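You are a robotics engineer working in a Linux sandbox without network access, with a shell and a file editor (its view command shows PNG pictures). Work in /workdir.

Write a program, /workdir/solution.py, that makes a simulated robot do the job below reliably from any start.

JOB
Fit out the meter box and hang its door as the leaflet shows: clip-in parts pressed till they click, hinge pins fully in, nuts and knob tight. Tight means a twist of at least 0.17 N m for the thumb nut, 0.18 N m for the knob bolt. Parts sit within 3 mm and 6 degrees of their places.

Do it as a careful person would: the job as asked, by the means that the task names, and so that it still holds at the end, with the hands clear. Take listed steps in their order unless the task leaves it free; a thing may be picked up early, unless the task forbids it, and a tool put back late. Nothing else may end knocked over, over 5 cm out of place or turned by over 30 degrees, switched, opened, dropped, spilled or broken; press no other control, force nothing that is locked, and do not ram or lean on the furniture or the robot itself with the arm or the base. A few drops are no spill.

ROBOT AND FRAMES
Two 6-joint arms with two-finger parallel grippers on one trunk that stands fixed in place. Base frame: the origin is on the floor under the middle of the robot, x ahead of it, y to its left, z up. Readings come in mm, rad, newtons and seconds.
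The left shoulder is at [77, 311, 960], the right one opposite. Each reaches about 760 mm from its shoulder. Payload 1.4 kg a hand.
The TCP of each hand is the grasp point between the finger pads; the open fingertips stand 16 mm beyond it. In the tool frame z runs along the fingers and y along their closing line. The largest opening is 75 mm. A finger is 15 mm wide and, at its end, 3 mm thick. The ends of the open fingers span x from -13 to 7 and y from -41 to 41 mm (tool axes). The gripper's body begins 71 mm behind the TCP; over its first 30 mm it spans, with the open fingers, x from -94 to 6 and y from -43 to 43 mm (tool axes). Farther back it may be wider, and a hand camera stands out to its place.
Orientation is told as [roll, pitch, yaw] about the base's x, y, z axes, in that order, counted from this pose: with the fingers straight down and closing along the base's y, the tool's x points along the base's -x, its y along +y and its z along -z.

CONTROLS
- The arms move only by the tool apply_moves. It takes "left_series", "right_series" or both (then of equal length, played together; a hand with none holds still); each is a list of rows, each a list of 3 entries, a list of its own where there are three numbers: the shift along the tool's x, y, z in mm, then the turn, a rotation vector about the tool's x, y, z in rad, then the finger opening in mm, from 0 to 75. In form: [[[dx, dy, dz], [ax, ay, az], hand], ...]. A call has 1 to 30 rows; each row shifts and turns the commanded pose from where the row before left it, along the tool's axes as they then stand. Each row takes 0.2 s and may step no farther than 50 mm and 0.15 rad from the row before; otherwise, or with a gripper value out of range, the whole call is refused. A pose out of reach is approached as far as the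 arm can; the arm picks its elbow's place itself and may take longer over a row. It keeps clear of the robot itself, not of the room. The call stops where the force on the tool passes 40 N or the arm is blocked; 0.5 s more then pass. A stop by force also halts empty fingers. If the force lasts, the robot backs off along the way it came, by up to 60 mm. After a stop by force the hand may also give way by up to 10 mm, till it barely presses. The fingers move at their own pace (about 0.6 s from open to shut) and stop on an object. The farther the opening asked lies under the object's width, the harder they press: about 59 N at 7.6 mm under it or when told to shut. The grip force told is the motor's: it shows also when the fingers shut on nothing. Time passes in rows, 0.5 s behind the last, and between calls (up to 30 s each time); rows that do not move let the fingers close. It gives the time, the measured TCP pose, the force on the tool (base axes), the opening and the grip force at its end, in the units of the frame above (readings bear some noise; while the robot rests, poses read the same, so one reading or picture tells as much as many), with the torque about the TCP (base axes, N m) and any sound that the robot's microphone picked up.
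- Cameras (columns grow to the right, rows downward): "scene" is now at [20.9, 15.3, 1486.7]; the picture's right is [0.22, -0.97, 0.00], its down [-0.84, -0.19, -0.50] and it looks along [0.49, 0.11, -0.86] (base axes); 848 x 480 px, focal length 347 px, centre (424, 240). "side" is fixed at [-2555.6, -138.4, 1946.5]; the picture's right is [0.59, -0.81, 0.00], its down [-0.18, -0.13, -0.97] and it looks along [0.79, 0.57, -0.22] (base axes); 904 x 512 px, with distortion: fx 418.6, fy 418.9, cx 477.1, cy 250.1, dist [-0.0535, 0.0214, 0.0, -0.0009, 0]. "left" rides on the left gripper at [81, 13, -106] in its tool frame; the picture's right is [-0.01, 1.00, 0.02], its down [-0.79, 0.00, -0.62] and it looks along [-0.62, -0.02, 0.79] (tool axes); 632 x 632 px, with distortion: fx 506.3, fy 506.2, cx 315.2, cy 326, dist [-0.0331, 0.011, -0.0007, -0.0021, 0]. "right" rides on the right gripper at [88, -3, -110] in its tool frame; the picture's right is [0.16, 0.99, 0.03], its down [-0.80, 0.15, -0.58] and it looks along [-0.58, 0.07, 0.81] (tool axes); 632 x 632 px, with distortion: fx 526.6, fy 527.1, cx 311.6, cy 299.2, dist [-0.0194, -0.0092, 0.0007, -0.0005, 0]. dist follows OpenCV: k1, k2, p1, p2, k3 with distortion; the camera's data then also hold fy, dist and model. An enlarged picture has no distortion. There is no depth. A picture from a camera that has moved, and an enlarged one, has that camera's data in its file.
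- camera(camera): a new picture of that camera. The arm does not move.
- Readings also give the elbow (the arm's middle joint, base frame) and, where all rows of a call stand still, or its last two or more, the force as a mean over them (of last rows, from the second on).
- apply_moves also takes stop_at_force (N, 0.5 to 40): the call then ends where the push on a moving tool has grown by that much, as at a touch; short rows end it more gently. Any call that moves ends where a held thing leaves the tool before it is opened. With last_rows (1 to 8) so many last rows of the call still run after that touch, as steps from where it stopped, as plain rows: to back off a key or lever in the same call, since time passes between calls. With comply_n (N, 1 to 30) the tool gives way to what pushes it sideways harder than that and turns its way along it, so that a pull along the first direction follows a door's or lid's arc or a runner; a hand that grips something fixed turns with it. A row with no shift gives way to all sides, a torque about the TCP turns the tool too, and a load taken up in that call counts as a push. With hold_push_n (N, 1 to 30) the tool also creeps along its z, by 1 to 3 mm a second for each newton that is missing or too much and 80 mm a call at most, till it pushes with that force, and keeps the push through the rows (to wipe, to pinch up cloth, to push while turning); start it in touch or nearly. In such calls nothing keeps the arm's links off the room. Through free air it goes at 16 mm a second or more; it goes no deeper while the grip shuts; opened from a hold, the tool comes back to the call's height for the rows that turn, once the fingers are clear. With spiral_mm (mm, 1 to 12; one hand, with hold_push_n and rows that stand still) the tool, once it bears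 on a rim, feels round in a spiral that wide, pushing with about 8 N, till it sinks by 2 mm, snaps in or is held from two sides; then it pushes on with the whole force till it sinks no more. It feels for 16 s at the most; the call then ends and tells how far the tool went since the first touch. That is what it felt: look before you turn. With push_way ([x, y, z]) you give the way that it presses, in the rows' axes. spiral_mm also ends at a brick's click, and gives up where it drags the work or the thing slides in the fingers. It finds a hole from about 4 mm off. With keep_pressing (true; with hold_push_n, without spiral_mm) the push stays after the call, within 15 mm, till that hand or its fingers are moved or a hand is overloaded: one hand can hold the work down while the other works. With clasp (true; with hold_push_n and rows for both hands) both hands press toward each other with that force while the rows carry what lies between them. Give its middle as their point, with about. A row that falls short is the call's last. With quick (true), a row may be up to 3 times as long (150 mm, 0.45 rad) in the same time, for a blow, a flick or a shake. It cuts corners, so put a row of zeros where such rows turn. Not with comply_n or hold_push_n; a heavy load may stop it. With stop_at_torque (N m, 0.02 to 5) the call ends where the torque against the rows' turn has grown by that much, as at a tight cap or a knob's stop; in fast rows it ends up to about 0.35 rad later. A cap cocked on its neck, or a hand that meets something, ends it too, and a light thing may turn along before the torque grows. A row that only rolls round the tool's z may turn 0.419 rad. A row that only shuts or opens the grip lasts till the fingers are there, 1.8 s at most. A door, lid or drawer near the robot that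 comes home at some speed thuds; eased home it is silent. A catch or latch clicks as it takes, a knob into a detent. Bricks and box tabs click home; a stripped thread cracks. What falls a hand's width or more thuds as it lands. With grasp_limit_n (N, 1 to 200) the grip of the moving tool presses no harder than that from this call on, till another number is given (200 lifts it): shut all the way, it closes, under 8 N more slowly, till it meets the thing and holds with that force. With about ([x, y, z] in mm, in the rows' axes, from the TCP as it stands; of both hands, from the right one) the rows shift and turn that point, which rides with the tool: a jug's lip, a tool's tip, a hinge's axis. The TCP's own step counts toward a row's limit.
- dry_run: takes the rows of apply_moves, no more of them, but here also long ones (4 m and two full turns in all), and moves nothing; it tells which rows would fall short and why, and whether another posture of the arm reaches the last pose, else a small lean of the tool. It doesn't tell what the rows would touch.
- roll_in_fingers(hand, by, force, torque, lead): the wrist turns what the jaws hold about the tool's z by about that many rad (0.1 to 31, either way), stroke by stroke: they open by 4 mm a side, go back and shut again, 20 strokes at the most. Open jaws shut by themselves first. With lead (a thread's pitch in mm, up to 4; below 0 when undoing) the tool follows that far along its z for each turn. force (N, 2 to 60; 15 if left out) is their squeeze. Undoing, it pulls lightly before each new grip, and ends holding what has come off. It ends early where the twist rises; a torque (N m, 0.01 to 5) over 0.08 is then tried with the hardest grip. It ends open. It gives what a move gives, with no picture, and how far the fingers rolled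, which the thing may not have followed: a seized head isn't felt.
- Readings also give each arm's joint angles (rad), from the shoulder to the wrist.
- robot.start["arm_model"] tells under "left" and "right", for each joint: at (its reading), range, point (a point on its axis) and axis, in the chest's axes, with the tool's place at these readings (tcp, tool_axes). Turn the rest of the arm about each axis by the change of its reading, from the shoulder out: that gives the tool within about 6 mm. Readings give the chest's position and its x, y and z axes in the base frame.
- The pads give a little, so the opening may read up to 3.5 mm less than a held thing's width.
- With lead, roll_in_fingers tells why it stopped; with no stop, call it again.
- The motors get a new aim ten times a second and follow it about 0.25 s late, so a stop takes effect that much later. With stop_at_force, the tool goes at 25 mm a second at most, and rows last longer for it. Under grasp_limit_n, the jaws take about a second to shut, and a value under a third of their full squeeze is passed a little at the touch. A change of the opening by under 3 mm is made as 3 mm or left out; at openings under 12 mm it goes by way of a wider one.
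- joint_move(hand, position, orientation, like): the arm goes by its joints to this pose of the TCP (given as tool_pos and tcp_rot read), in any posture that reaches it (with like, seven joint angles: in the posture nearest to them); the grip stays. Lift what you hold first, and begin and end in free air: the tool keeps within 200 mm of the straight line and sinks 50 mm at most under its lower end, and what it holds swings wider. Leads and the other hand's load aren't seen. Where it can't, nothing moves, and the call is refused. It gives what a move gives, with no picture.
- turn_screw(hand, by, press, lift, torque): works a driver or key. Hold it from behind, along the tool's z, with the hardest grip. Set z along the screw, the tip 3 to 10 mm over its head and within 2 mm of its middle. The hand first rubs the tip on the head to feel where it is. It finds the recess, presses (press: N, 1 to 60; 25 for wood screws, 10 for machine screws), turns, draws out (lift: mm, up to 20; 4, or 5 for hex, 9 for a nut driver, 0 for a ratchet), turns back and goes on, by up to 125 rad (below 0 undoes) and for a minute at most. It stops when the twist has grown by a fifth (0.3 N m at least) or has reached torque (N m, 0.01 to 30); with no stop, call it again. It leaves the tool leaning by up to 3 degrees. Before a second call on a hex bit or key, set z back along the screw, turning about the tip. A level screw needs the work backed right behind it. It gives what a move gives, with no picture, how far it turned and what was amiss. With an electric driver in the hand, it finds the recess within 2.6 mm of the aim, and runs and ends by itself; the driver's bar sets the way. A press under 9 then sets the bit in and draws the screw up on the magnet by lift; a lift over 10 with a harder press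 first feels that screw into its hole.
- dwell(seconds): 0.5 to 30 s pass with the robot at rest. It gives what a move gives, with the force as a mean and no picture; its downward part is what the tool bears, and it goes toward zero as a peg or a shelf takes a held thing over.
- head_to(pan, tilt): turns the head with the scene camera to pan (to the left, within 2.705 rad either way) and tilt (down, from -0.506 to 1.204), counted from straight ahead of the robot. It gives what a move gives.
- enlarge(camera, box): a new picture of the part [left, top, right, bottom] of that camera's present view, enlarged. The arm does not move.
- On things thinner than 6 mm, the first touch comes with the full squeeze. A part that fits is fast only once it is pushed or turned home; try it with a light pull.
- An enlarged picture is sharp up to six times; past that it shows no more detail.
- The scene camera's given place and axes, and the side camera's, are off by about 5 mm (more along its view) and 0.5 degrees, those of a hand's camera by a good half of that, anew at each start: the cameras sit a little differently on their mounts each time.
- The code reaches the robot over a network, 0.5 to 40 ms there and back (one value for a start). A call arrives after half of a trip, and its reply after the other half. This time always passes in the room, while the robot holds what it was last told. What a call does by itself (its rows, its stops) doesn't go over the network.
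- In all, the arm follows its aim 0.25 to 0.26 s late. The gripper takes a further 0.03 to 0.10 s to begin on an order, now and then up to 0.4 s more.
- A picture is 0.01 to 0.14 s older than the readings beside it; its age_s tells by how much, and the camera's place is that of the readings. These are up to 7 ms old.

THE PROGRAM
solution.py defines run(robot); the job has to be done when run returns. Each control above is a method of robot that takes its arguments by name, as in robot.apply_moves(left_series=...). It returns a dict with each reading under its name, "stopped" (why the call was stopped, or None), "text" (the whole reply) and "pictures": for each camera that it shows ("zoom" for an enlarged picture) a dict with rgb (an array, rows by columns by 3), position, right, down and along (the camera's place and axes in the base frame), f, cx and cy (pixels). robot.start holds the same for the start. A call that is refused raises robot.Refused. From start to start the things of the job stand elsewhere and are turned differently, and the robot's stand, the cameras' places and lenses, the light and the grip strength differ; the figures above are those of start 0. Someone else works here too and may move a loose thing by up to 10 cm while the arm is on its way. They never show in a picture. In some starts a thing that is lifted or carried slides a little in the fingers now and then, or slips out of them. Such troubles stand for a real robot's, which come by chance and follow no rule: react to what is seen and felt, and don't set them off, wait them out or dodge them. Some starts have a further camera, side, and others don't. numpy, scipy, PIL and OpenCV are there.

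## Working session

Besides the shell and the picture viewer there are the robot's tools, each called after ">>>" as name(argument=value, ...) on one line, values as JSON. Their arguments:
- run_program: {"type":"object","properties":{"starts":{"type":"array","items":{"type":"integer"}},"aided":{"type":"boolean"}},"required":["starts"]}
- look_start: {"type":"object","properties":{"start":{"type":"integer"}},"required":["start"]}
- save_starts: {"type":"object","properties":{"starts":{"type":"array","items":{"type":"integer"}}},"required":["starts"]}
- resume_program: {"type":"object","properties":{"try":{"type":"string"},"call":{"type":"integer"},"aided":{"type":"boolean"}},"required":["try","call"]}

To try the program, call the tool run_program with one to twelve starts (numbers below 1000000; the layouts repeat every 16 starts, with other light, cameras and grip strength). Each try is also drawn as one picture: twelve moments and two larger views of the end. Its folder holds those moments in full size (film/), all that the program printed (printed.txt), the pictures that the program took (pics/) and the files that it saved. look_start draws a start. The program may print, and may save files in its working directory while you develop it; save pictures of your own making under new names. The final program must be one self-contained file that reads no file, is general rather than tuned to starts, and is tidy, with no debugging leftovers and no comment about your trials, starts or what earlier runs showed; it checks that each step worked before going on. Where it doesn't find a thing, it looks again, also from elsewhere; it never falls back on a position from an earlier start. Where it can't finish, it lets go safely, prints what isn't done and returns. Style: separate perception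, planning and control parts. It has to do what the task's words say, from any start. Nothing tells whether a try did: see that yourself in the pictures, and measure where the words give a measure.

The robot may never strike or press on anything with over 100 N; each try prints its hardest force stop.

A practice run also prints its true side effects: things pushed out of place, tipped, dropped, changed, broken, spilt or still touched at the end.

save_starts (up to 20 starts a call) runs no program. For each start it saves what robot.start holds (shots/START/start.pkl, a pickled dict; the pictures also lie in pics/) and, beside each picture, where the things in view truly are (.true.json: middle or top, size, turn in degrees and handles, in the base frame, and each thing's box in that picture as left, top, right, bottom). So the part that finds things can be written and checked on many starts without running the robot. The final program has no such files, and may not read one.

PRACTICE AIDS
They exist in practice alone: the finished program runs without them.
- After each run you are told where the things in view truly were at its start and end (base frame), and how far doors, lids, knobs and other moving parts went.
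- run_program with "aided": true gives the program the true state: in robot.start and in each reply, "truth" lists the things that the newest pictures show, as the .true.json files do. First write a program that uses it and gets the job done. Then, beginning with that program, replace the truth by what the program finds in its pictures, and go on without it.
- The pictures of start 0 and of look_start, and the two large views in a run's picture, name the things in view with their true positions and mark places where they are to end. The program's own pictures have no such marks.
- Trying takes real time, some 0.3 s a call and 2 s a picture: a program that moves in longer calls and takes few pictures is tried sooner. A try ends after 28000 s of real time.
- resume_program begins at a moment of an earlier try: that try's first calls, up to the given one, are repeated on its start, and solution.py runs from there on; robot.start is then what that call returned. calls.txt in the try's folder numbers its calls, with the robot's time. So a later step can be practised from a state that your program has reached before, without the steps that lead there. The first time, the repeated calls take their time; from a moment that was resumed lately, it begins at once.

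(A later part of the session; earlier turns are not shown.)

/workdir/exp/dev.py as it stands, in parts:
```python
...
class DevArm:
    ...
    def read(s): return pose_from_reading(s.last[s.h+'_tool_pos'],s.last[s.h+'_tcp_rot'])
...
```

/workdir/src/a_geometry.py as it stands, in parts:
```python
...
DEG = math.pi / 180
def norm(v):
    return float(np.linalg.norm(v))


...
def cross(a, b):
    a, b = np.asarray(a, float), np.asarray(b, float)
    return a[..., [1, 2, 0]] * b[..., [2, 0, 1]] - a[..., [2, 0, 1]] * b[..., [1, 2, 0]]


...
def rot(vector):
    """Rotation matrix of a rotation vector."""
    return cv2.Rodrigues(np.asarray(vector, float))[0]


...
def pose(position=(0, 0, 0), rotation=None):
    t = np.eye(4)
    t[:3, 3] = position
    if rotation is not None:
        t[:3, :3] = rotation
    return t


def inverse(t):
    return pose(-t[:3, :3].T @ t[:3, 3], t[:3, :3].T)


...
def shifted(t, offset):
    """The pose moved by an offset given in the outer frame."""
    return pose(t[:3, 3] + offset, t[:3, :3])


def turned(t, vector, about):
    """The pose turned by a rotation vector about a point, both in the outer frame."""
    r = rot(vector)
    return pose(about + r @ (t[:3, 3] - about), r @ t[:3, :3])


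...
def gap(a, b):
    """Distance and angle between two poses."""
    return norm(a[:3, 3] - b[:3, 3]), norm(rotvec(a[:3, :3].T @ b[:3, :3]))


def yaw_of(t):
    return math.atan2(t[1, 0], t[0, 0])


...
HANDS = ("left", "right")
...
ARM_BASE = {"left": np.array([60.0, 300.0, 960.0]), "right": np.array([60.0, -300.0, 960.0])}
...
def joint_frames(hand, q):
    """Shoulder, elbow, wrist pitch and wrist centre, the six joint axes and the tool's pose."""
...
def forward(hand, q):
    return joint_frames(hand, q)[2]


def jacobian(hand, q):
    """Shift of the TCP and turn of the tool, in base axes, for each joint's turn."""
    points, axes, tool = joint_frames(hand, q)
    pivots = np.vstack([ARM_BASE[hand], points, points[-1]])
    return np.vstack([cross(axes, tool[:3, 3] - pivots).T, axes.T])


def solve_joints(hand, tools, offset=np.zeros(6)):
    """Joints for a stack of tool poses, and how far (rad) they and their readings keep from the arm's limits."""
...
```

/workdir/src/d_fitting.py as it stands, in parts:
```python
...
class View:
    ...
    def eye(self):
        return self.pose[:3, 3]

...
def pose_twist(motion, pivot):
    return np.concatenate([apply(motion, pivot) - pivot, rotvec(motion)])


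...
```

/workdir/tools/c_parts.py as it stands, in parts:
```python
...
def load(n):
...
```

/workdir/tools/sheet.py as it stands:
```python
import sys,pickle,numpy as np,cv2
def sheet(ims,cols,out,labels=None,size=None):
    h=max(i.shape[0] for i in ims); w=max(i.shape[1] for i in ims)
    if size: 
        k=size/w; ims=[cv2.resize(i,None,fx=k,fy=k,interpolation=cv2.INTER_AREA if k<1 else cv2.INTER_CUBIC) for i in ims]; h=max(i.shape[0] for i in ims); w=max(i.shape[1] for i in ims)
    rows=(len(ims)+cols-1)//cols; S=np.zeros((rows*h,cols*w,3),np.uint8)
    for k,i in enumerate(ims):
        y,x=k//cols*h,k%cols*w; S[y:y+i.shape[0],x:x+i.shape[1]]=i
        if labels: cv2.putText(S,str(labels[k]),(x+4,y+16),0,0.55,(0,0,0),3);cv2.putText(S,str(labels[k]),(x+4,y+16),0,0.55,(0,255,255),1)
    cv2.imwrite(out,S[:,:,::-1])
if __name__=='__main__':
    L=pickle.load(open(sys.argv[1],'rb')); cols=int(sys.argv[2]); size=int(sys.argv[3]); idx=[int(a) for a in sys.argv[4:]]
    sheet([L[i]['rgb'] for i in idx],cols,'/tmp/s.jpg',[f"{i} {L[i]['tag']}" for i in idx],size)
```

>>> run_program(starts=[0,14,5], aided=true)

```text
start 0: the program ran to its end; ended at 205 s after 157 calls; force stops 0; side effects: none; picture: runs/013_start0/film.png
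truly, at the start (base frame, mm): fuse board middle [674.0, -261.0, 766.0], turned -65.0 degrees; case door middle [596.0, 370.0, 777.0], turned 91.0 degrees; hinge pin middle [406.0, 432.0, 778.0], turned 88.0 degrees; hinge pin middle [451.0, 433.0, 778.0], turned 88.0 degrees; cable grommet middle [404.0, 174.0, 765.0], turned 21.0 degrees; cable grommet middle [435.0, 106.0, 765.0], turned -2.0 degrees; earth grommet middle [362.0, 326.0, 751.0], turned 11.0 degrees; thumb nut middle [435.0, -105.0, 765.0], turned -48.0 degrees; thumb nut middle [365.0, -47.0, 750.0], turned -156.0 degrees; fuse carrier middle [415.0, 53.0, 764.0], turned 134.0 degrees; fuse carrier middle [418.0, -298.0, 764.0], turned 118.0 degrees; fuse carrier middle [450.0, -220.0, 764.0], turned 36.0 degrees; neutral link middle [390.0, -278.0, 766.0], turned 59.0 degrees; main switch middle [485.0, -316.0, 766.0], turned -151.0 degrees; electric meter middle [533.0, -130.0, 773.0], turned 119.0 degrees; terminal cover middle [519.0, -252.0, 765.0], turned -75.0 degrees
truly, at the end (base frame, mm): fuse board middle [674.0, -261.0, 766.0], turned -65.0 degrees; case door middle [596.0, 370.0, 777.0], turned 91.0 degrees; hinge pin middle [406.0, 432.0, 778.0], turned 88.0 degrees; hinge pin middle [451.0, 433.0, 778.0], turned 88.0 degrees; cable grommet middle [404.0, 174.0, 765.0], turned 21.0 degrees; cable grommet middle [435.0, 106.0, 765.0], turned -2.0 degrees; earth grommet middle [362.0, 326.0, 751.0], turned 11.0 degrees; thumb nut middle [435.0, -105.0, 765.0], turned -48.0 degrees; thumb nut middle [365.0, -47.0, 750.0], turned -156.0 degrees; fuse carrier middle [415.0, 53.0, 764.0], turned 134.0 degrees; fuse carrier middle [418.0, -298.0, 764.0], turned 118.0 degrees;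 fuse carrier middle [450.0, -220.0, 764.0], turned 36.0 degrees; neutral link middle [390.0, -278.0, 766.0], turned 59.0 degrees; main switch middle [485.0, -316.0, 766.0], turned -151.0 degrees; electric meter middle [533.0, -130.0, 773.0], turned 119.0 degrees; terminal cover middle [519.0, -252.0, 765.0], turned -75.0 degrees

start 14: the program ran to its end; ended at 189 s after 155 calls; force stops 0; side effects: none; picture: runs/013_start14/film.png
truly, at the start (base frame, mm): fuse board middle [707.0, -405.0, 758.0], turned -85.0 degrees; case door middle [703.0, 290.0, 769.0], turned -93.0 degrees; hinge pin middle [518.0, 354.0, 770.0], turned 85.0 degrees; hinge pin middle [565.0, 352.0, 770.0], turned 85.0 degrees; cable grommet middle [511.0, 132.0, 757.0], turned -96.0 degrees; cable grommet middle [520.0, -40.0, 757.0], turned -132.0 degrees; earth grommet middle [467.0, 150.0, 742.0], turned -42.0 degrees; thumb nut middle [452.0, -164.0, 742.0], turned 164.0 degrees; thumb nut middle [452.0, -73.0, 742.0], turned -145.0 degrees; fuse carrier middle [603.0, -453.0, 755.0], turned 21.0 degrees; fuse carrier middle [496.0, -394.0, 755.0], turned -70.0 degrees; fuse carrier middle [509.0, -309.0, 755.0], turned 9.0 degrees; neutral link middle [463.0, -301.0, 758.0], turned 103.0 degrees; main switch middle [574.0, -422.0, 757.0], turned 93.0 degrees; electric meter middle [572.0, -208.0, 765.0], turned 82.0 degrees; terminal cover middle [603.0, -330.0, 756.0], turned 117.0 degrees
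truly, at the end (base frame, mm): fuse board middle [707.0, -405.0, 758.0], turned -85.0 degrees; case door middle [703.0, 290.0, 769.0], turned -93.0 degrees; hinge pin middle [518.0, 354.0, 770.0], turned 85.0 degrees; hinge pin middle [565.0, 352.0, 770.0], turned 85.0 degrees; cable grommet middle [511.0, 132.0, 757.0], turned -96.0 degrees; cable grommet middle [520.0, -40.0, 757.0], turned -132.0 degrees; earth grommet middle [467.0, 150.0, 742.0], turned -42.0 degrees; thumb nut middle [452.0, -164.0, 742.0], turned 164.0 degrees; thumb nut middle [452.0, -73.0, 742.0], turned -145.0 degrees; fuse carrier middle [603.0, -453.0, 755.0], turned 21.0 degrees; fuse carrier middle [496.0, -394.0, 755.0], turned -70.0 degrees; fuse carrier middle [509.0, -309.0, 755.0], turned 9.0 degrees; neutral link middle [463.0, -301.0, 758.0], turned 103.0 degrees; main switch middle [574.0, -422.0, 757.0], turned 93.0 degrees; electric meter middle [572.0, -208.0, 765.0], turned 82.0 degrees; terminal cover middle [603.0, -330.0, 756.0], turned 117.0 degrees

start 5: the program ran to its end; ended at 206 s after 159 calls; force stops 0; side effects: none; picture: runs/013_start5/film.png
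truly, at the start (base frame, mm): fuse board middle [758.0, -153.0, 766.0], turned -96.0 degrees; case door middle [632.0, 409.0, 777.0], turned -88.0 degrees; hinge pin middle [421.0, 473.0, 778.0], turned 98.0 degrees; hinge pin middle [468.0, 478.0, 778.0], turned 98.0 degrees; cable grommet middle [456.0, -94.0, 765.0], turned -158.0 degrees; earth grommet middle [444.0, -169.0, 751.0], turned 135.0 degrees; thumb nut middle [432.0, 187.0, 765.0], turned -39.0 degrees; thumb nut middle [414.0, 96.0, 752.0], turned -25.0 degrees; fuse carrier middle [494.0, -2.0, 764.0], turned -177.0 degrees; fuse carrier middle [517.0, -142.0, 772.0], turned -16.0 degrees; fuse carrier middle [567.0, -296.0, 772.0], turned 25.0 degrees; neutral link middle [517.0, -222.0, 766.0], turned -142.0 degrees; main switch middle [624.0, -275.0, 776.0], turned 2.0 degrees; electric meter middle [607.0, -92.0, 773.0], turned 61.0 degrees; terminal cover middle [582.0, -203.0, 765.0], turned 57.0 degrees; sight window middle [427.0, 565.0, 758.0], turned 150.0 degrees
truly, at the end (base frame, mm): fuse board middle [758.0, -153.0, 766.0], turned -96.0 degrees; case door middle [632.0, 409.0, 777.0], turned -88.0 degrees; hinge pin middle [421.0, 473.0, 778.0], turned 98.0 degrees; hinge pin middle [468.0, 478.0, 778.0], turned 98.0 degrees; cable grommet middle [456.0, -94.0, 765.0], turned -158.0 degrees; cable grommet middle [485.0, 274.0, 765.0], turned 20.0 degrees; earth grommet middle [444.0, -169.0, 751.0], turned 135.0 degrees; thumb nut middle [432.0, 187.0, 765.0], turned -39.0 degrees; thumb nut middle [414.0, 96.0, 752.0], turned -25.0 degrees; fuse carrier middle [494.0, -2.0, 764.0], turned -177.0 degrees; fuse carrier middle [517.0, -142.0, 772.0], turned -16.0 degrees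; fuse carrier middle [567.0, -296.0, 772.0], turned 25.0 degrees; neutral link middle [517.0, -222.0, 766.0], turned -142.0 degrees; main switch middle [624.0, -275.0, 776.0], turned 2.0 degrees; electric meter middle [607.0, -92.0, 773.0], turned 61.0 degrees; terminal cover middle [582.0, -203.0, 765.0], turned 57.0 degrees
```

```bash
cd /workdir/tools && export OMP_NUM_THREADS=1 && grep -n "def torques" -A8 a_err2.py; cat > a_err3.py <<'E'
from calib import *
from scipy.optimize import least_squares
J=pickle.load(open('../data/jigs2.pkl','rb'))
def grav(h,q):
    P,A,T=joint_frames(h,q); piv=np.vstack([ARM_BASE[h],P,P[-1]])
    ms=[(1.4,(P[0]+P[1])/2,1),(1.0,(P[1]+P[2])/2,2),(.45,P[3],3),(1.1,P[3]+T[:3,2]*70,5)]
    t=np.zeros(6)
    for m,c,last in ms: t[:last+1]+=np.sum(A*cross(c-piv,[0,0,-9.81*m]),1)[:last+1]/1000
    return t
F={'box':[15,15,15,.02,.005],'play':[.005]*6,'sag':[.003]*3+[.02]*3,'sagj':[1e-5]*6}
for h in HANDS: F.update({h+'off':[.05]*6,h+'mount':[3]*3+[.005]*3,h+'base':[8]*3,h+'gain':[.02]*6,h+'brot':[.01]*2,h+'play':[.002]*6})
for n in (0,14,5):
    L,truth,mounts,st,slot=pickle.load(open(f'../runs/013_start{n}/log.pkl','rb')); T,s,_=J[n]
    print(n,T[:3,3],yaw_of(T)/DEG,s,[(t['centre'],t['yaw']) for t in truth if 'case' in t['name'] and 'door' not in t['name']][:1])
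    print(' pic-read',np.percentile([gap(r['pic'],forward(r['h'],r['read']))[0] for r in L],[50,90,100]),'land',np.percentile([gap(forward(r['h'],r['target']),forward(r['h'],r['read']))[0] for r in L],[50,90,100]),'cam diff',np.percentile([norm((inverse(r['cam'])-inverse(r['cam1']))[:3,3]) for r in L],[50,90,100]))
    for r in L: r['q']=solve_joints(r['h'],r['pic'])[0]; r['g']=grav(r['h'],r['q']); r['j']=jacobian(r['h'],r['q'])[2]
    for use in (['play'],['play','sagj'],['play','sag'],['play','base'],['play','sag','base'],['play','gain'],['play','sag','base','gain','brot']):
        names=[k for k in F if k=='box' or k.endswith(('off','mount',*use))]; sd=np.concatenate([F[k] for k in names]); ends=np.cumsum([len(F[k]) for k in names])
        def un(x):
            d={k:np.zeros(len(F[k])) for k in F}; d.update({k:x[e-len(F[k]):e] for k,e in zip(names,ends)}); return d
        def res(x,full=False):
            d=un(x*sd); B=pose(T[:3,3]+d['box'][:3],rot(Z*(yaw_of(T)+d['box'][3]))); e=[]
            for r in L:
                h=r['h']; c=r['cam'].copy(); c[:3,3]*=s*(1+d['box'][4])/r['scale']; m=d[h+'mount']
                seen=B@c; model=shifted(turned(forward(h,r['q']+d[h+'off']+d['sag']*r['g']+d['sagj']*r['j']+(d['play']+d[h+'play'])*r['strain']+d[h+'gain']*(r['q']-[0,.6,1.2,.8,0,0])),np.r_[d[h+'brot'],0],ARM_BASE[h]),d[h+'base'])@mounts[h]@pose(m[:3],rot(m[3:]))
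                t=pose_twist(model@inverse(seen),B[:3,3]); e.append(np.r_[t[:3],200*t[3:]])
            return (np.array(e),d) if full else np.r_[np.ravel(e),x]
        x=least_squares(res,np.zeros(len(sd)),loss='soft_l1',max_nfev=7).x; e,d=res(x,True)
        print(' ',use,'rms',e.std(0),'box',d['box'][:3],d['box'][3:]*[1/DEG,100])
        for k in names[1:]:
            if len(use)!=2 or k.endswith(use[-1]): print('      ',k,d[k]*(1 if 'base' in k else [1,1,1,57,57,57] if 'mount' in k else 500/DEG if k=='sagj' else 1/DEG),end='')
        print()
E
python3 a_err3.py | cut -c1-900
```

```text
4:def torques(h,q):
5-    pts,axes,tool=joint_frames(h,q)
6-    piv=np.vstack([ARM_BASE[h],pts,pts[-1]])
7-    masses=[(1,1.47,(pts[0]+pts[1])/2),(2,0.98,(pts[1]+pts[2])/2),(3,0.47,(pts[2]*.2+pts[3]*.8)),(4,0.40,pts[3]+20*tool[:3,2]),(5,0.7,apply(tool,[-44,0,-95]))]
8-    t=np.zeros(6)
9-    for last,m,c in masses:
10-        for j in range(last+1): t[j]+=axes[j]@np.cross(c-piv[j],-9.81*m*Z)/1000
11-    return t
12-if __name__=='__main__':
0 [566.07  73.81 768.47] -89.33133222608143 0.9436048654625875 []
 pic-read [0.46 0.8  0.94] land [ 2.61  5.01 18.89] cam diff [0.12 0.38 0.83]
  ['play'] rms [2.14 1.62 1.63 0.84 1.53 0.7 ] box [-8.05 -2.26 -3.6 ] [-0.87  0.01]
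       play [-0.09 -0.04 -0.01 -0.05  0.   -0.01]       leftoff [-0.56  0.03  0.93  0.32 -0.27  2.67]       leftmount [-0.9  -0.55 -0.44  0.01 -0.05  0.02]       leftplay [-0.01  0.   -0.01 -0.   -0.   -0.  ]       rightoff [-0.45  1.23  0.48  2.67  0.42 -4.45]       rightmount [-0.61  0.09  0.35  0.03 -0.02 -0.05]       rightplay [-0.01 -0.01  0.   -0.01  0.    0.  ]
  ['play', 'sagj'] rms [2.15 1.63 1.62 0.85 1.54 0.69] box [-8.01 -2.2  -3.64] [-0.86  0.01]
       sagj [ 0.   -0.02 -0.01 -0.    0.   -0.  ]
  ['play', 'sag'] rms [2.43 2.1  2.16 2.53 1.62 3.47] box [-4.56 -0.06 -2.5 ] [-0.1  0. ]
       sag [ 0.    0.02  0.02  0.15 -0.03 -0.  ]
  ['play', 'base'] rms [1.93 1.57 1.54 0.83 1.22 0.91] box [-7.89 -0.15 -3.26] [-0.72  0.01]
       leftbase [-2.28  0.81 -0.84]       rightbase [ 4.53 -0.77  1.77]
  ['play', 'sag', 'base'] rms [2.4  2.13 2.23 2.75 1.58 3.52] box [-4.04  0.16 -2.16] [-0.07  0.  ]
       play [-0.04 -0.   -0.01 -0.01  0.01 -0.  ]       sag [-0.    0.03  0.02  0.13 -0.03  0.  ]       leftoff [-0.4   0.07  0.31  0.32 -0.38  2.49]       leftmount [-0.44 -0.17 -0.1   0.01 -0.03  0.02]       leftbase [-0.    0.7  -0.03]       leftplay [-0.  0. -0. -0.  0. -0.]       rightoff [-0.14  0.69  0.9   1.51  0.72 -2.06]       rightmount [-0.04  0.04  0.08  0.01  0.01 -0.02]       rightbase [ 1.15 -0.75  0.65]       rightplay [-0. -0.  0. -0.  0.  0.]
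  ['play', 'gain'] rms [1.82 1.44 1.54 0.83 1.69 0.83] box [-8.24 -1.99 -3.5 ] [-0.82 -0.  ]
       leftgain [ 0.07  0.1  -0.08  0.08 -0.13 -0.01]       rightgain [-0.25 -0.12 -0.08  0.09  0.18 -0.21]
  ['play', 'sag', 'base', 'gain', 'brot'] rms [2.31 2.19 2.24 3.03 1.61 4.05] box [-3.69 -0.11 -1.28] [-0.05  0.  ]
       play [-0.04 -0.   -0.   -0.01  0.01 -0.  ]       sag [ 0.    0.02  0.02  0.13 -0.02  0.  ]       leftoff [-0.46 -0.02  0.27  0.38 -0.4   2.32]       leftmount [-0.4  -0.13 -0.1   0.01 -0.03  0.01]       leftbase [-0.01  0.6   0.16]       leftgain [ 0.   -0.01  0.02  0.04 -0.01 -0.06]       leftbrot [ 0.05 -0.02]       leftplay [-0.  0. -0. -0.  0. -0.]       rightoff [-0.11  0.84  0.91  1.23  0.68 -1.78]       rightmount [-0.03  0.01  0.09  0.01  0.01 -0.02]       rightbase [ 1.06 -0.57  0.21]       rightgain [-0.11 -0.03 -0.02  0.06  0.04 -0.12]       rightbrot [-0.06 -0.  ]       rightplay [-0. -0.  0. -0.  0.  0.]
14 [663.98 -31.64 759.99] -92.65292642173733 0.9915223000368595 []
 pic-read [0.29 0.56 0.85] land [ 2.58  4.55 14.12] cam diff [0.11 0.3  0.49]
  ['play'] rms [2.66 2.51 1.99 1.   1.05 0.8 ] box [-4.13 -1.86 -2.78] [0.02 0.02]
       play [-0.05 -0.02  0.01 -0.01  0.   -0.  ]       leftoff [ 0.86  0.87  1.01  1.37  0.75 -0.22]       leftmount [ 0.38  0.15  0.1  -0.    0.01 -0.  ]       leftplay [-0. -0.  0. -0.  0. -0.]       rightoff [ 0.11  0.38  0.61  0.78  0.63 -1.36]       rightmount [ 0.44  0.23  0.09 -0.02  0.03 -0.  ]       rightplay [-0. -0.  0. -0.  0. -0.]
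  ['play', 'sagj'] rms [2.65 2.51 1.97 1.01 1.05 0.8 ] box [-4.15 -1.85 -2.87] [0.03 0.02]
       sagj [-0.   -0.01 -0.01 -0.01 -0.    0.  ]
  ['play', 'sag'] rms [2.7  2.57 2.59 1.09 0.75 0.77] box [-4.76 -1.97 -3.81] [0.01 0.01]
       sag [ 0.    0.02  0.02  0.3  -0.02 -0.  ]
  ['play', 'base'] rms [2.68 2.54 2.03 1.01 1.05 0.76] box [-3.78 -1.74 -2.37] [0.01 0.02]
       leftbase [0.72 0.79 0.36]       rightbase [ 0.35 -0.3   0.31]
  ['play', 'sag', 'base'] rms [2.73 2.6  2.69 1.13 0.75 0.75] box [-4.27 -1.81 -3.47] [-0.    0.01]
       play [-0.04 -0.02  0.01 -0.    0.   -0.  ]       sag [-0.    0.02  0.02  0.29 -0.02  0.  ]       leftoff [ 0.82  0.66  0.82  1.07  0.78 -0.21]       leftmount [ 0.4   0.07  0.07 -0.    0.02  0.  ]       leftbase [0.76 0.74 0.35]       leftplay [-0. -0.  0. -0. -0. -0.]       rightoff [ 0.19  0.04  0.28  0.65  0.69 -1.29]       rightmount [ 0.39  0.2   0.05 -0.01  0.03 -0.  ]       rightbase [ 0.46 -0.22  0.63]       rightplay [-0. -0. -0.  0.  0. -0.]
  ['play', 'gain'] rms [2.64 2.46 1.99 0.97 1.04 0.83] box [-4.03 -1.84 -2.76] [0.03 0.02]
       leftgain [-0.13  0.01 -0.04  0.01  0.03 -0.01]       rightgain [-0.04 -0.02  0.04 -0.05 -0.02 -0.03]
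  ['play', 'sag', 'base', 'gain', 'brot'] rms [2.74 2.58 2.72 1.09 0.76 0.81] box [-4.17 -1.82 -3.45] [-0.    0.01]
       play [-0.03 -0.02  0.01 -0.   -0.   -0.  ]       sag [-0.    0.02  0.02  0.28 -0.01  0.  ]       leftoff [ 0.76  0.66  0.81  1.06  0.76 -0.2 ]       leftmount [ 0.4   0.07  0.07 -0.    0.02  0.  ]       leftbase [0.71 0.71 0.34]       leftgain [-0.11 -0.01  0.01 -0.    0.03 -0.02]       leftbrot [-0.01  0.03]       leftplay [-0. -0.  0. -0. -0. -0.]       rightoff [ 0.19  0.04  0.27  0.64  0.67 -1.26]       rightmount [ 0.39  0.2   0.05 -0.01  0.03 -0.  ]       rightbase [ 0.48 -0.2   0.64]       rightgain [-0.03 -0.03  0.03 -0.02 -0.01 -0.04]       rightbrot [-0.03 -0.02]       rightplay [-0. -0. -0.  0.  0. -0.]
5 [618.22 112.78 768.02] -84.72436598416228 0.9878363435311462 []
 pic-read [0.32 0.55 0.85] land [ 2.6   4.23 16.75] cam diff [0.11 0.34 0.65]
  ['play'] rms [2.37 1.75 2.68 0.66 0.85 0.52] box [-0.82 -0.8  -1.32] [0.04 0.02]
       play [-0.06 -0.03  0.01 -0.01  0.01 -0.  ]       leftoff [ 0.67 -0.15  0.36  0.52  1.85  0.07]       leftmount [-0.3   0.33  0.02 -0.03 -0.02 -0.01]       leftplay [-0. -0.  0. -0. -0. -0.]       rightoff [-1.44  1.04  1.11  1.16 -1.84  1.81]       rightmount [-0.31  0.12  0.15 -0.   -0.02  0.01]       rightplay [-0.01 -0.    0.   -0.    0.   -0.  ]
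  ['play', 'sagj'] rms [2.38 1.75 2.63 0.66 0.85 0.52] box [-0.8  -0.78 -1.38] [0.04 0.02]
       sagj [-0.   -0.01 -0.01 -0.01 -0.    0.  ]
  ['play', 'sag'] rms [1.72 2.07 1.87 0.74 1.71 0.62] box [-0.33 -0.32 -1.36] [0.07 0.01]
       sag [0.   0.02 0.02 0.2  0.01 0.  ]
  ['play', 'base'] rms [2.22 1.75 2.23 0.67 0.93 0.5 ] box [-0.79 -0.57 -1.36] [0.05 0.02]
       leftbase [-0.33  0.57  0.42]       rightbase [ 0.55 -0.41 -0.03]
  ['play', 'sag', 'base'] rms [1.74 2.1  1.98 0.78 1.78 0.6 ] box [-0.25 -0.17 -1.08] [0.08 0.01]
       play [-0.04 -0.02  0.01 -0.01  0.01 -0.  ]       sag [-0.    0.02  0.02  0.2   0.    0.  ]       leftoff [ 0.54 -0.24  0.16  0.36  1.63 -0.05]       leftmount [-0.21  0.24  0.01 -0.02 -0.02 -0.01]       leftbase [-0.22  0.5   0.49]       leftplay [-0. -0.  0. -0. -0. -0.]       rightoff [-1.27  0.69  0.8   0.76 -1.4   1.7 ]       rightmount [-0.24  0.04  0.06 -0.   -0.02  0.01]       rightbase [ 0.29 -0.45 -0.18]       rightplay [-0. -0.  0. -0.  0. -0.]
  ['play', 'gain'] rms [2.25 1.69 2.98 0.7  0.82 0.58] box [-0.86 -0.92 -1.14] [0.04 0.02]
       leftgain [-0.05  0.03  0.01 -0.03 -0.05  0.01]       rightgain [-0.21 -0.03  0.    0.01  0.02  0.05]
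  ['play', 'sag', 'base', 'gain', 'brot'] rms [1.75 2.06 2.04 0.83 1.76 0.64] box [-0.11 -0.14 -1.09] [0.08 0.01]
       play [-0.04 -0.02  0.01 -0.    0.01 -0.  ]       sag [ 0.    0.02  0.02  0.19  0.01 -0.  ]       leftoff [ 0.52 -0.22  0.15  0.35  1.57 -0.05]       leftmount [-0.19  0.23  0.01 -0.02 -0.02 -0.01]       leftbase [-0.19  0.48  0.48]       leftgain [-0.04  0.    0.02 -0.02 -0.03  0.01]       leftbrot [-0.03 -0.  ]       leftplay [-0. -0.  0. -0. -0. -0.]       rightoff [-1.19  0.67  0.79  0.76 -1.36  1.63]       rightmount [-0.21  0.05  0.05 -0.   -0.02  0.01]       rightbase [ 0.22 -0.44 -0.17]       rightgain [-0.16 -0.02  0.02 -0.01  0.02  0.05]       rightbrot [0.04 0.06]       rightplay [-0. -0.  0.  0.  0. -0.]
```

```bash
cd /workdir/tools && export OMP_NUM_THREADS=1 && python3 - <<'E'
s=open('a_err3.py').read()
s=s.replace("x=least_squares(res,np.zeros(len(sd)),loss='soft_l1',max_nfev=7).x;","x=gn(res,len(sd));")
s=s.replace("F={'box'","""def gn(res,n):
    x=np.zeros(n)
    for i in range(3):
        r=res(x); Jm=np.array([(res(x+1e-4*e)-r)/1e-4 for e in np.eye(n)]).T; x=x-np.linalg.lstsq(Jm,r,rcond=None)[0]
    return x
F={'box'""")
s=s.replace("if len(use)!=2 or k.endswith(use[-1]): print('      ',","if len(use)==3 and not k.endswith('tplay') or len(use)==2 and k.endswith(use[-1]): print(' ',")
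open('a_err3.py','w').write(s)
E
python3 a_err3.py | cut -c1-600
```

```text
0 [566.07  73.81 768.47] -89.33133222608143 0.9436048654625875 []
 pic-read [0.46 0.8  0.94] land [ 2.61  5.01 18.89] cam diff [0.12 0.38 0.83]
  ['play'] rms [0.87 1.04 0.78 0.59 0.53 0.56] box [-5.24 -9.13  0.12] [-1.02  0.34]

  ['play', 'sagj'] rms [0.84 1.03 0.74 0.56 0.54 0.56] box [-4.72 -8.81 -0.48] [-1.01  0.36]
  sagj [ 0.   -0.01 -0.3  -0.28 -0.16 -0.04]
  ['play', 'sag'] rms [0.79 1.03 0.73 0.54 0.57 0.55] box [-4.1  -8.73 -0.72] [-1.01  0.4 ]
  sag [ 0.    0.01  0.02  0.34  0.12 -0.  ]
  ['play', 'base'] rms [0.83 1.04 0.75 0.54 0.57 0.53] box [-4.89 -3.11  0.47] [-0.36  0.23]
  leftbase [-2.26 -1.64 -1.67]  rightbase [3.65 2.53 1.54]
  ['play', 'sag', 'base'] rms [0.77 1.05 0.69 0.49 0.58 0.53] box [-4.95 -3.02  1.09] [-0.37  0.26]
  play [-0.16 -0.07 -0.04 -0.07 -0.05 -0.08]  sag [-0.    0.02  0.    0.31  0.1   0.  ]  leftoff [-0.15 -0.12 -0.52  1.14 -0.16  3.05]  leftmount [-2.32 -2.53 -0.84 -0.12  0.14  0.21]  leftbase [-2.22 -1.9  -1.18]  rightoff [-0.84  0.93 -0.97  4.16  0.06 -4.57]  rightmount [-2.11 -0.39  0.62  0.13 -0.21 -0.16]  rightbase [3.63 2.76 0.87]
  ['play', 'gain'] rms [0.83 1.01 0.75 0.58 0.54 0.54] box [-4.38 -8.98  1.62] [-1.    0.42]
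  leftgain [-0.16  0.   -0.   -0.23 -0.12 -0.01]  rightgain [ 0.05  0.15  0.02 -0.28  0.13 -0.01]
  ['play', 'sag', 'base', 'gain', 'brot'] rms [0.78 0.99 0.51 0.4  0.46 0.51] box [-5.86 -2.71  1.22] [-0.41  0.23]

14 [663.98 -31.64 759.99] -92.65292642173733 0.9915223000368595 []
 pic-read [0.29 0.56 0.85] land [ 2.58  4.55 14.12] cam diff [0.11 0.3  0.49]
  ['play'] rms [0.86 0.55 0.57 0.35 0.31 0.31] box [-8.07  1.69 -0.66] [0.34 0.29]

  ['play', 'sagj'] rms [0.85 0.54 0.57 0.34 0.31 0.31] box [-8.13  1.71 -0.67] [0.34 0.31]
  sagj [ 0.   -0.08  0.01 -0.08 -0.15 -0.02]
  ['play', 'sag'] rms [0.85 0.54 0.57 0.35 0.31 0.29] box [-8.48  1.8  -0.09] [0.34 0.34]
  sag [-0.    0.02 -0.06  0.16  0.16 -0.  ]
  ['play', 'base'] rms [0.86 0.56 0.56 0.33 0.32 0.31] box [-7.11 -0.52 -0.31] [0.12 0.27]
  leftbase [ 2.12 -0.66  0.23]  rightbase [-0.1   0.81 -0.15]
  ['play', 'sag', 'base'] rms [0.84 0.56 0.54 0.31 0.32 0.29] box [-7.99 -0.47  1.09] [0.11 0.31]
  play [-0.2  -0.05 -0.   -0.   -0.09 -0.06]  sag [ 0.    0.03 -0.07  0.15  0.15  0.  ]  leftoff [ 0.99  0.26  0.53  3.02  1.44 -0.06]  leftmount [ 2.89  0.85 -1.53 -0.22  0.34  0.14]  leftbase [ 2.23 -1.24  0.21]  rightoff [ 0.13 -0.42  0.8   1.7   0.61 -1.41]  rightmount [ 2.97 -0.23 -1.61 -0.4   0.05 -0.06]  rightbase [ 0.04  1.38 -0.52]
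  ['play', 'gain'] rms [0.83 0.54 0.57 0.36 0.29 0.28] box [-8.65  1.88  0.39] [0.34 0.35]
  leftgain [ 0.   -0.06 -0.17 -0.21 -0.03 -0.01]  rightgain [ 0.05  0.32  0.18  0.04 -0.16 -0.03]
  ['play', 'sag', 'base', 'gain', 'brot'] rms [0.81 0.45 0.38 0.24 0.21 0.22] box [-9.19 -0.32  1.68] [0.19 0.12]

5 [618.22 112.78 768.02] -84.72436598416228 0.9878363435311462 []
 pic-read [0.32 0.55 0.85] land [ 2.6   4.23 16.75] cam diff [0.11 0.34 0.65]
  ['play'] rms [0.66 0.52 0.81 0.45 0.42 0.25] box [-2.25 -4.75 -1.62] [-0.45  0.07]

  ['play', 'sagj'] rms [0.62 0.5  0.74 0.43 0.4  0.24] box [-3.1  -4.2  -0.58] [-0.41  0.03]
  sagj [-0.   -0.44 -0.06 -0.04 -0.08 -0.01]
  ['play', 'sag'] rms [0.6  0.51 0.76 0.44 0.4  0.23] box [-3.87 -4.05  0.99] [-0.4  -0.02]
  sag [0.   0.05 0.06 0.18 0.08 0.  ]
  ['play', 'base'] rms [0.61 0.5  0.79 0.45 0.42 0.24] box [-2.94 -2.73  0.04] [-0.22  0.05]
  leftbase [-1.88  0.38  3.89]  rightbase [ 2.71  0.4  -3.9 ]
  ['play', 'sag', 'base'] rms [0.54 0.5  0.72 0.44 0.41 0.22] box [-4.31 -2.57  2.63] [-0.2  -0.06]
  play [-0.16 -0.07 -0.05 -0.05 -0.04 -0.07]  sag [-0.    0.05  0.05  0.18  0.1  -0.  ]  leftoff [ 0.63 -0.79  0.63  0.03  1.96  0.21]  leftmount [-1.64  0.71 -1.6  -0.31 -0.08 -0.01]  leftbase [-1.43 -0.46  3.39]  rightoff [-1.52 -0.48 -0.34  3.21 -2.06  1.91]  rightmount [-0.89  2.32 -0.19  0.03 -0.14 -0.07]  rightbase [ 2.65  1.19 -4.14]
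  ['play', 'gain'] rms [0.59 0.47 0.75 0.38 0.37 0.24] box [-4.48 -4.32  1.98] [-0.42 -0.13]
  leftgain [ 0.03  0.34 -0.08 -0.21  0.16 -0.01]  rightgain [-0.07 -0.4  -0.48 -0.42 -0.33 -0.02]
  ['play', 'sag', 'base', 'gain', 'brot'] rms [0.51 0.44 0.56 0.24 0.3  0.19] box [-4.19 -2.89  0.74] [-0.23 -0.08]
```

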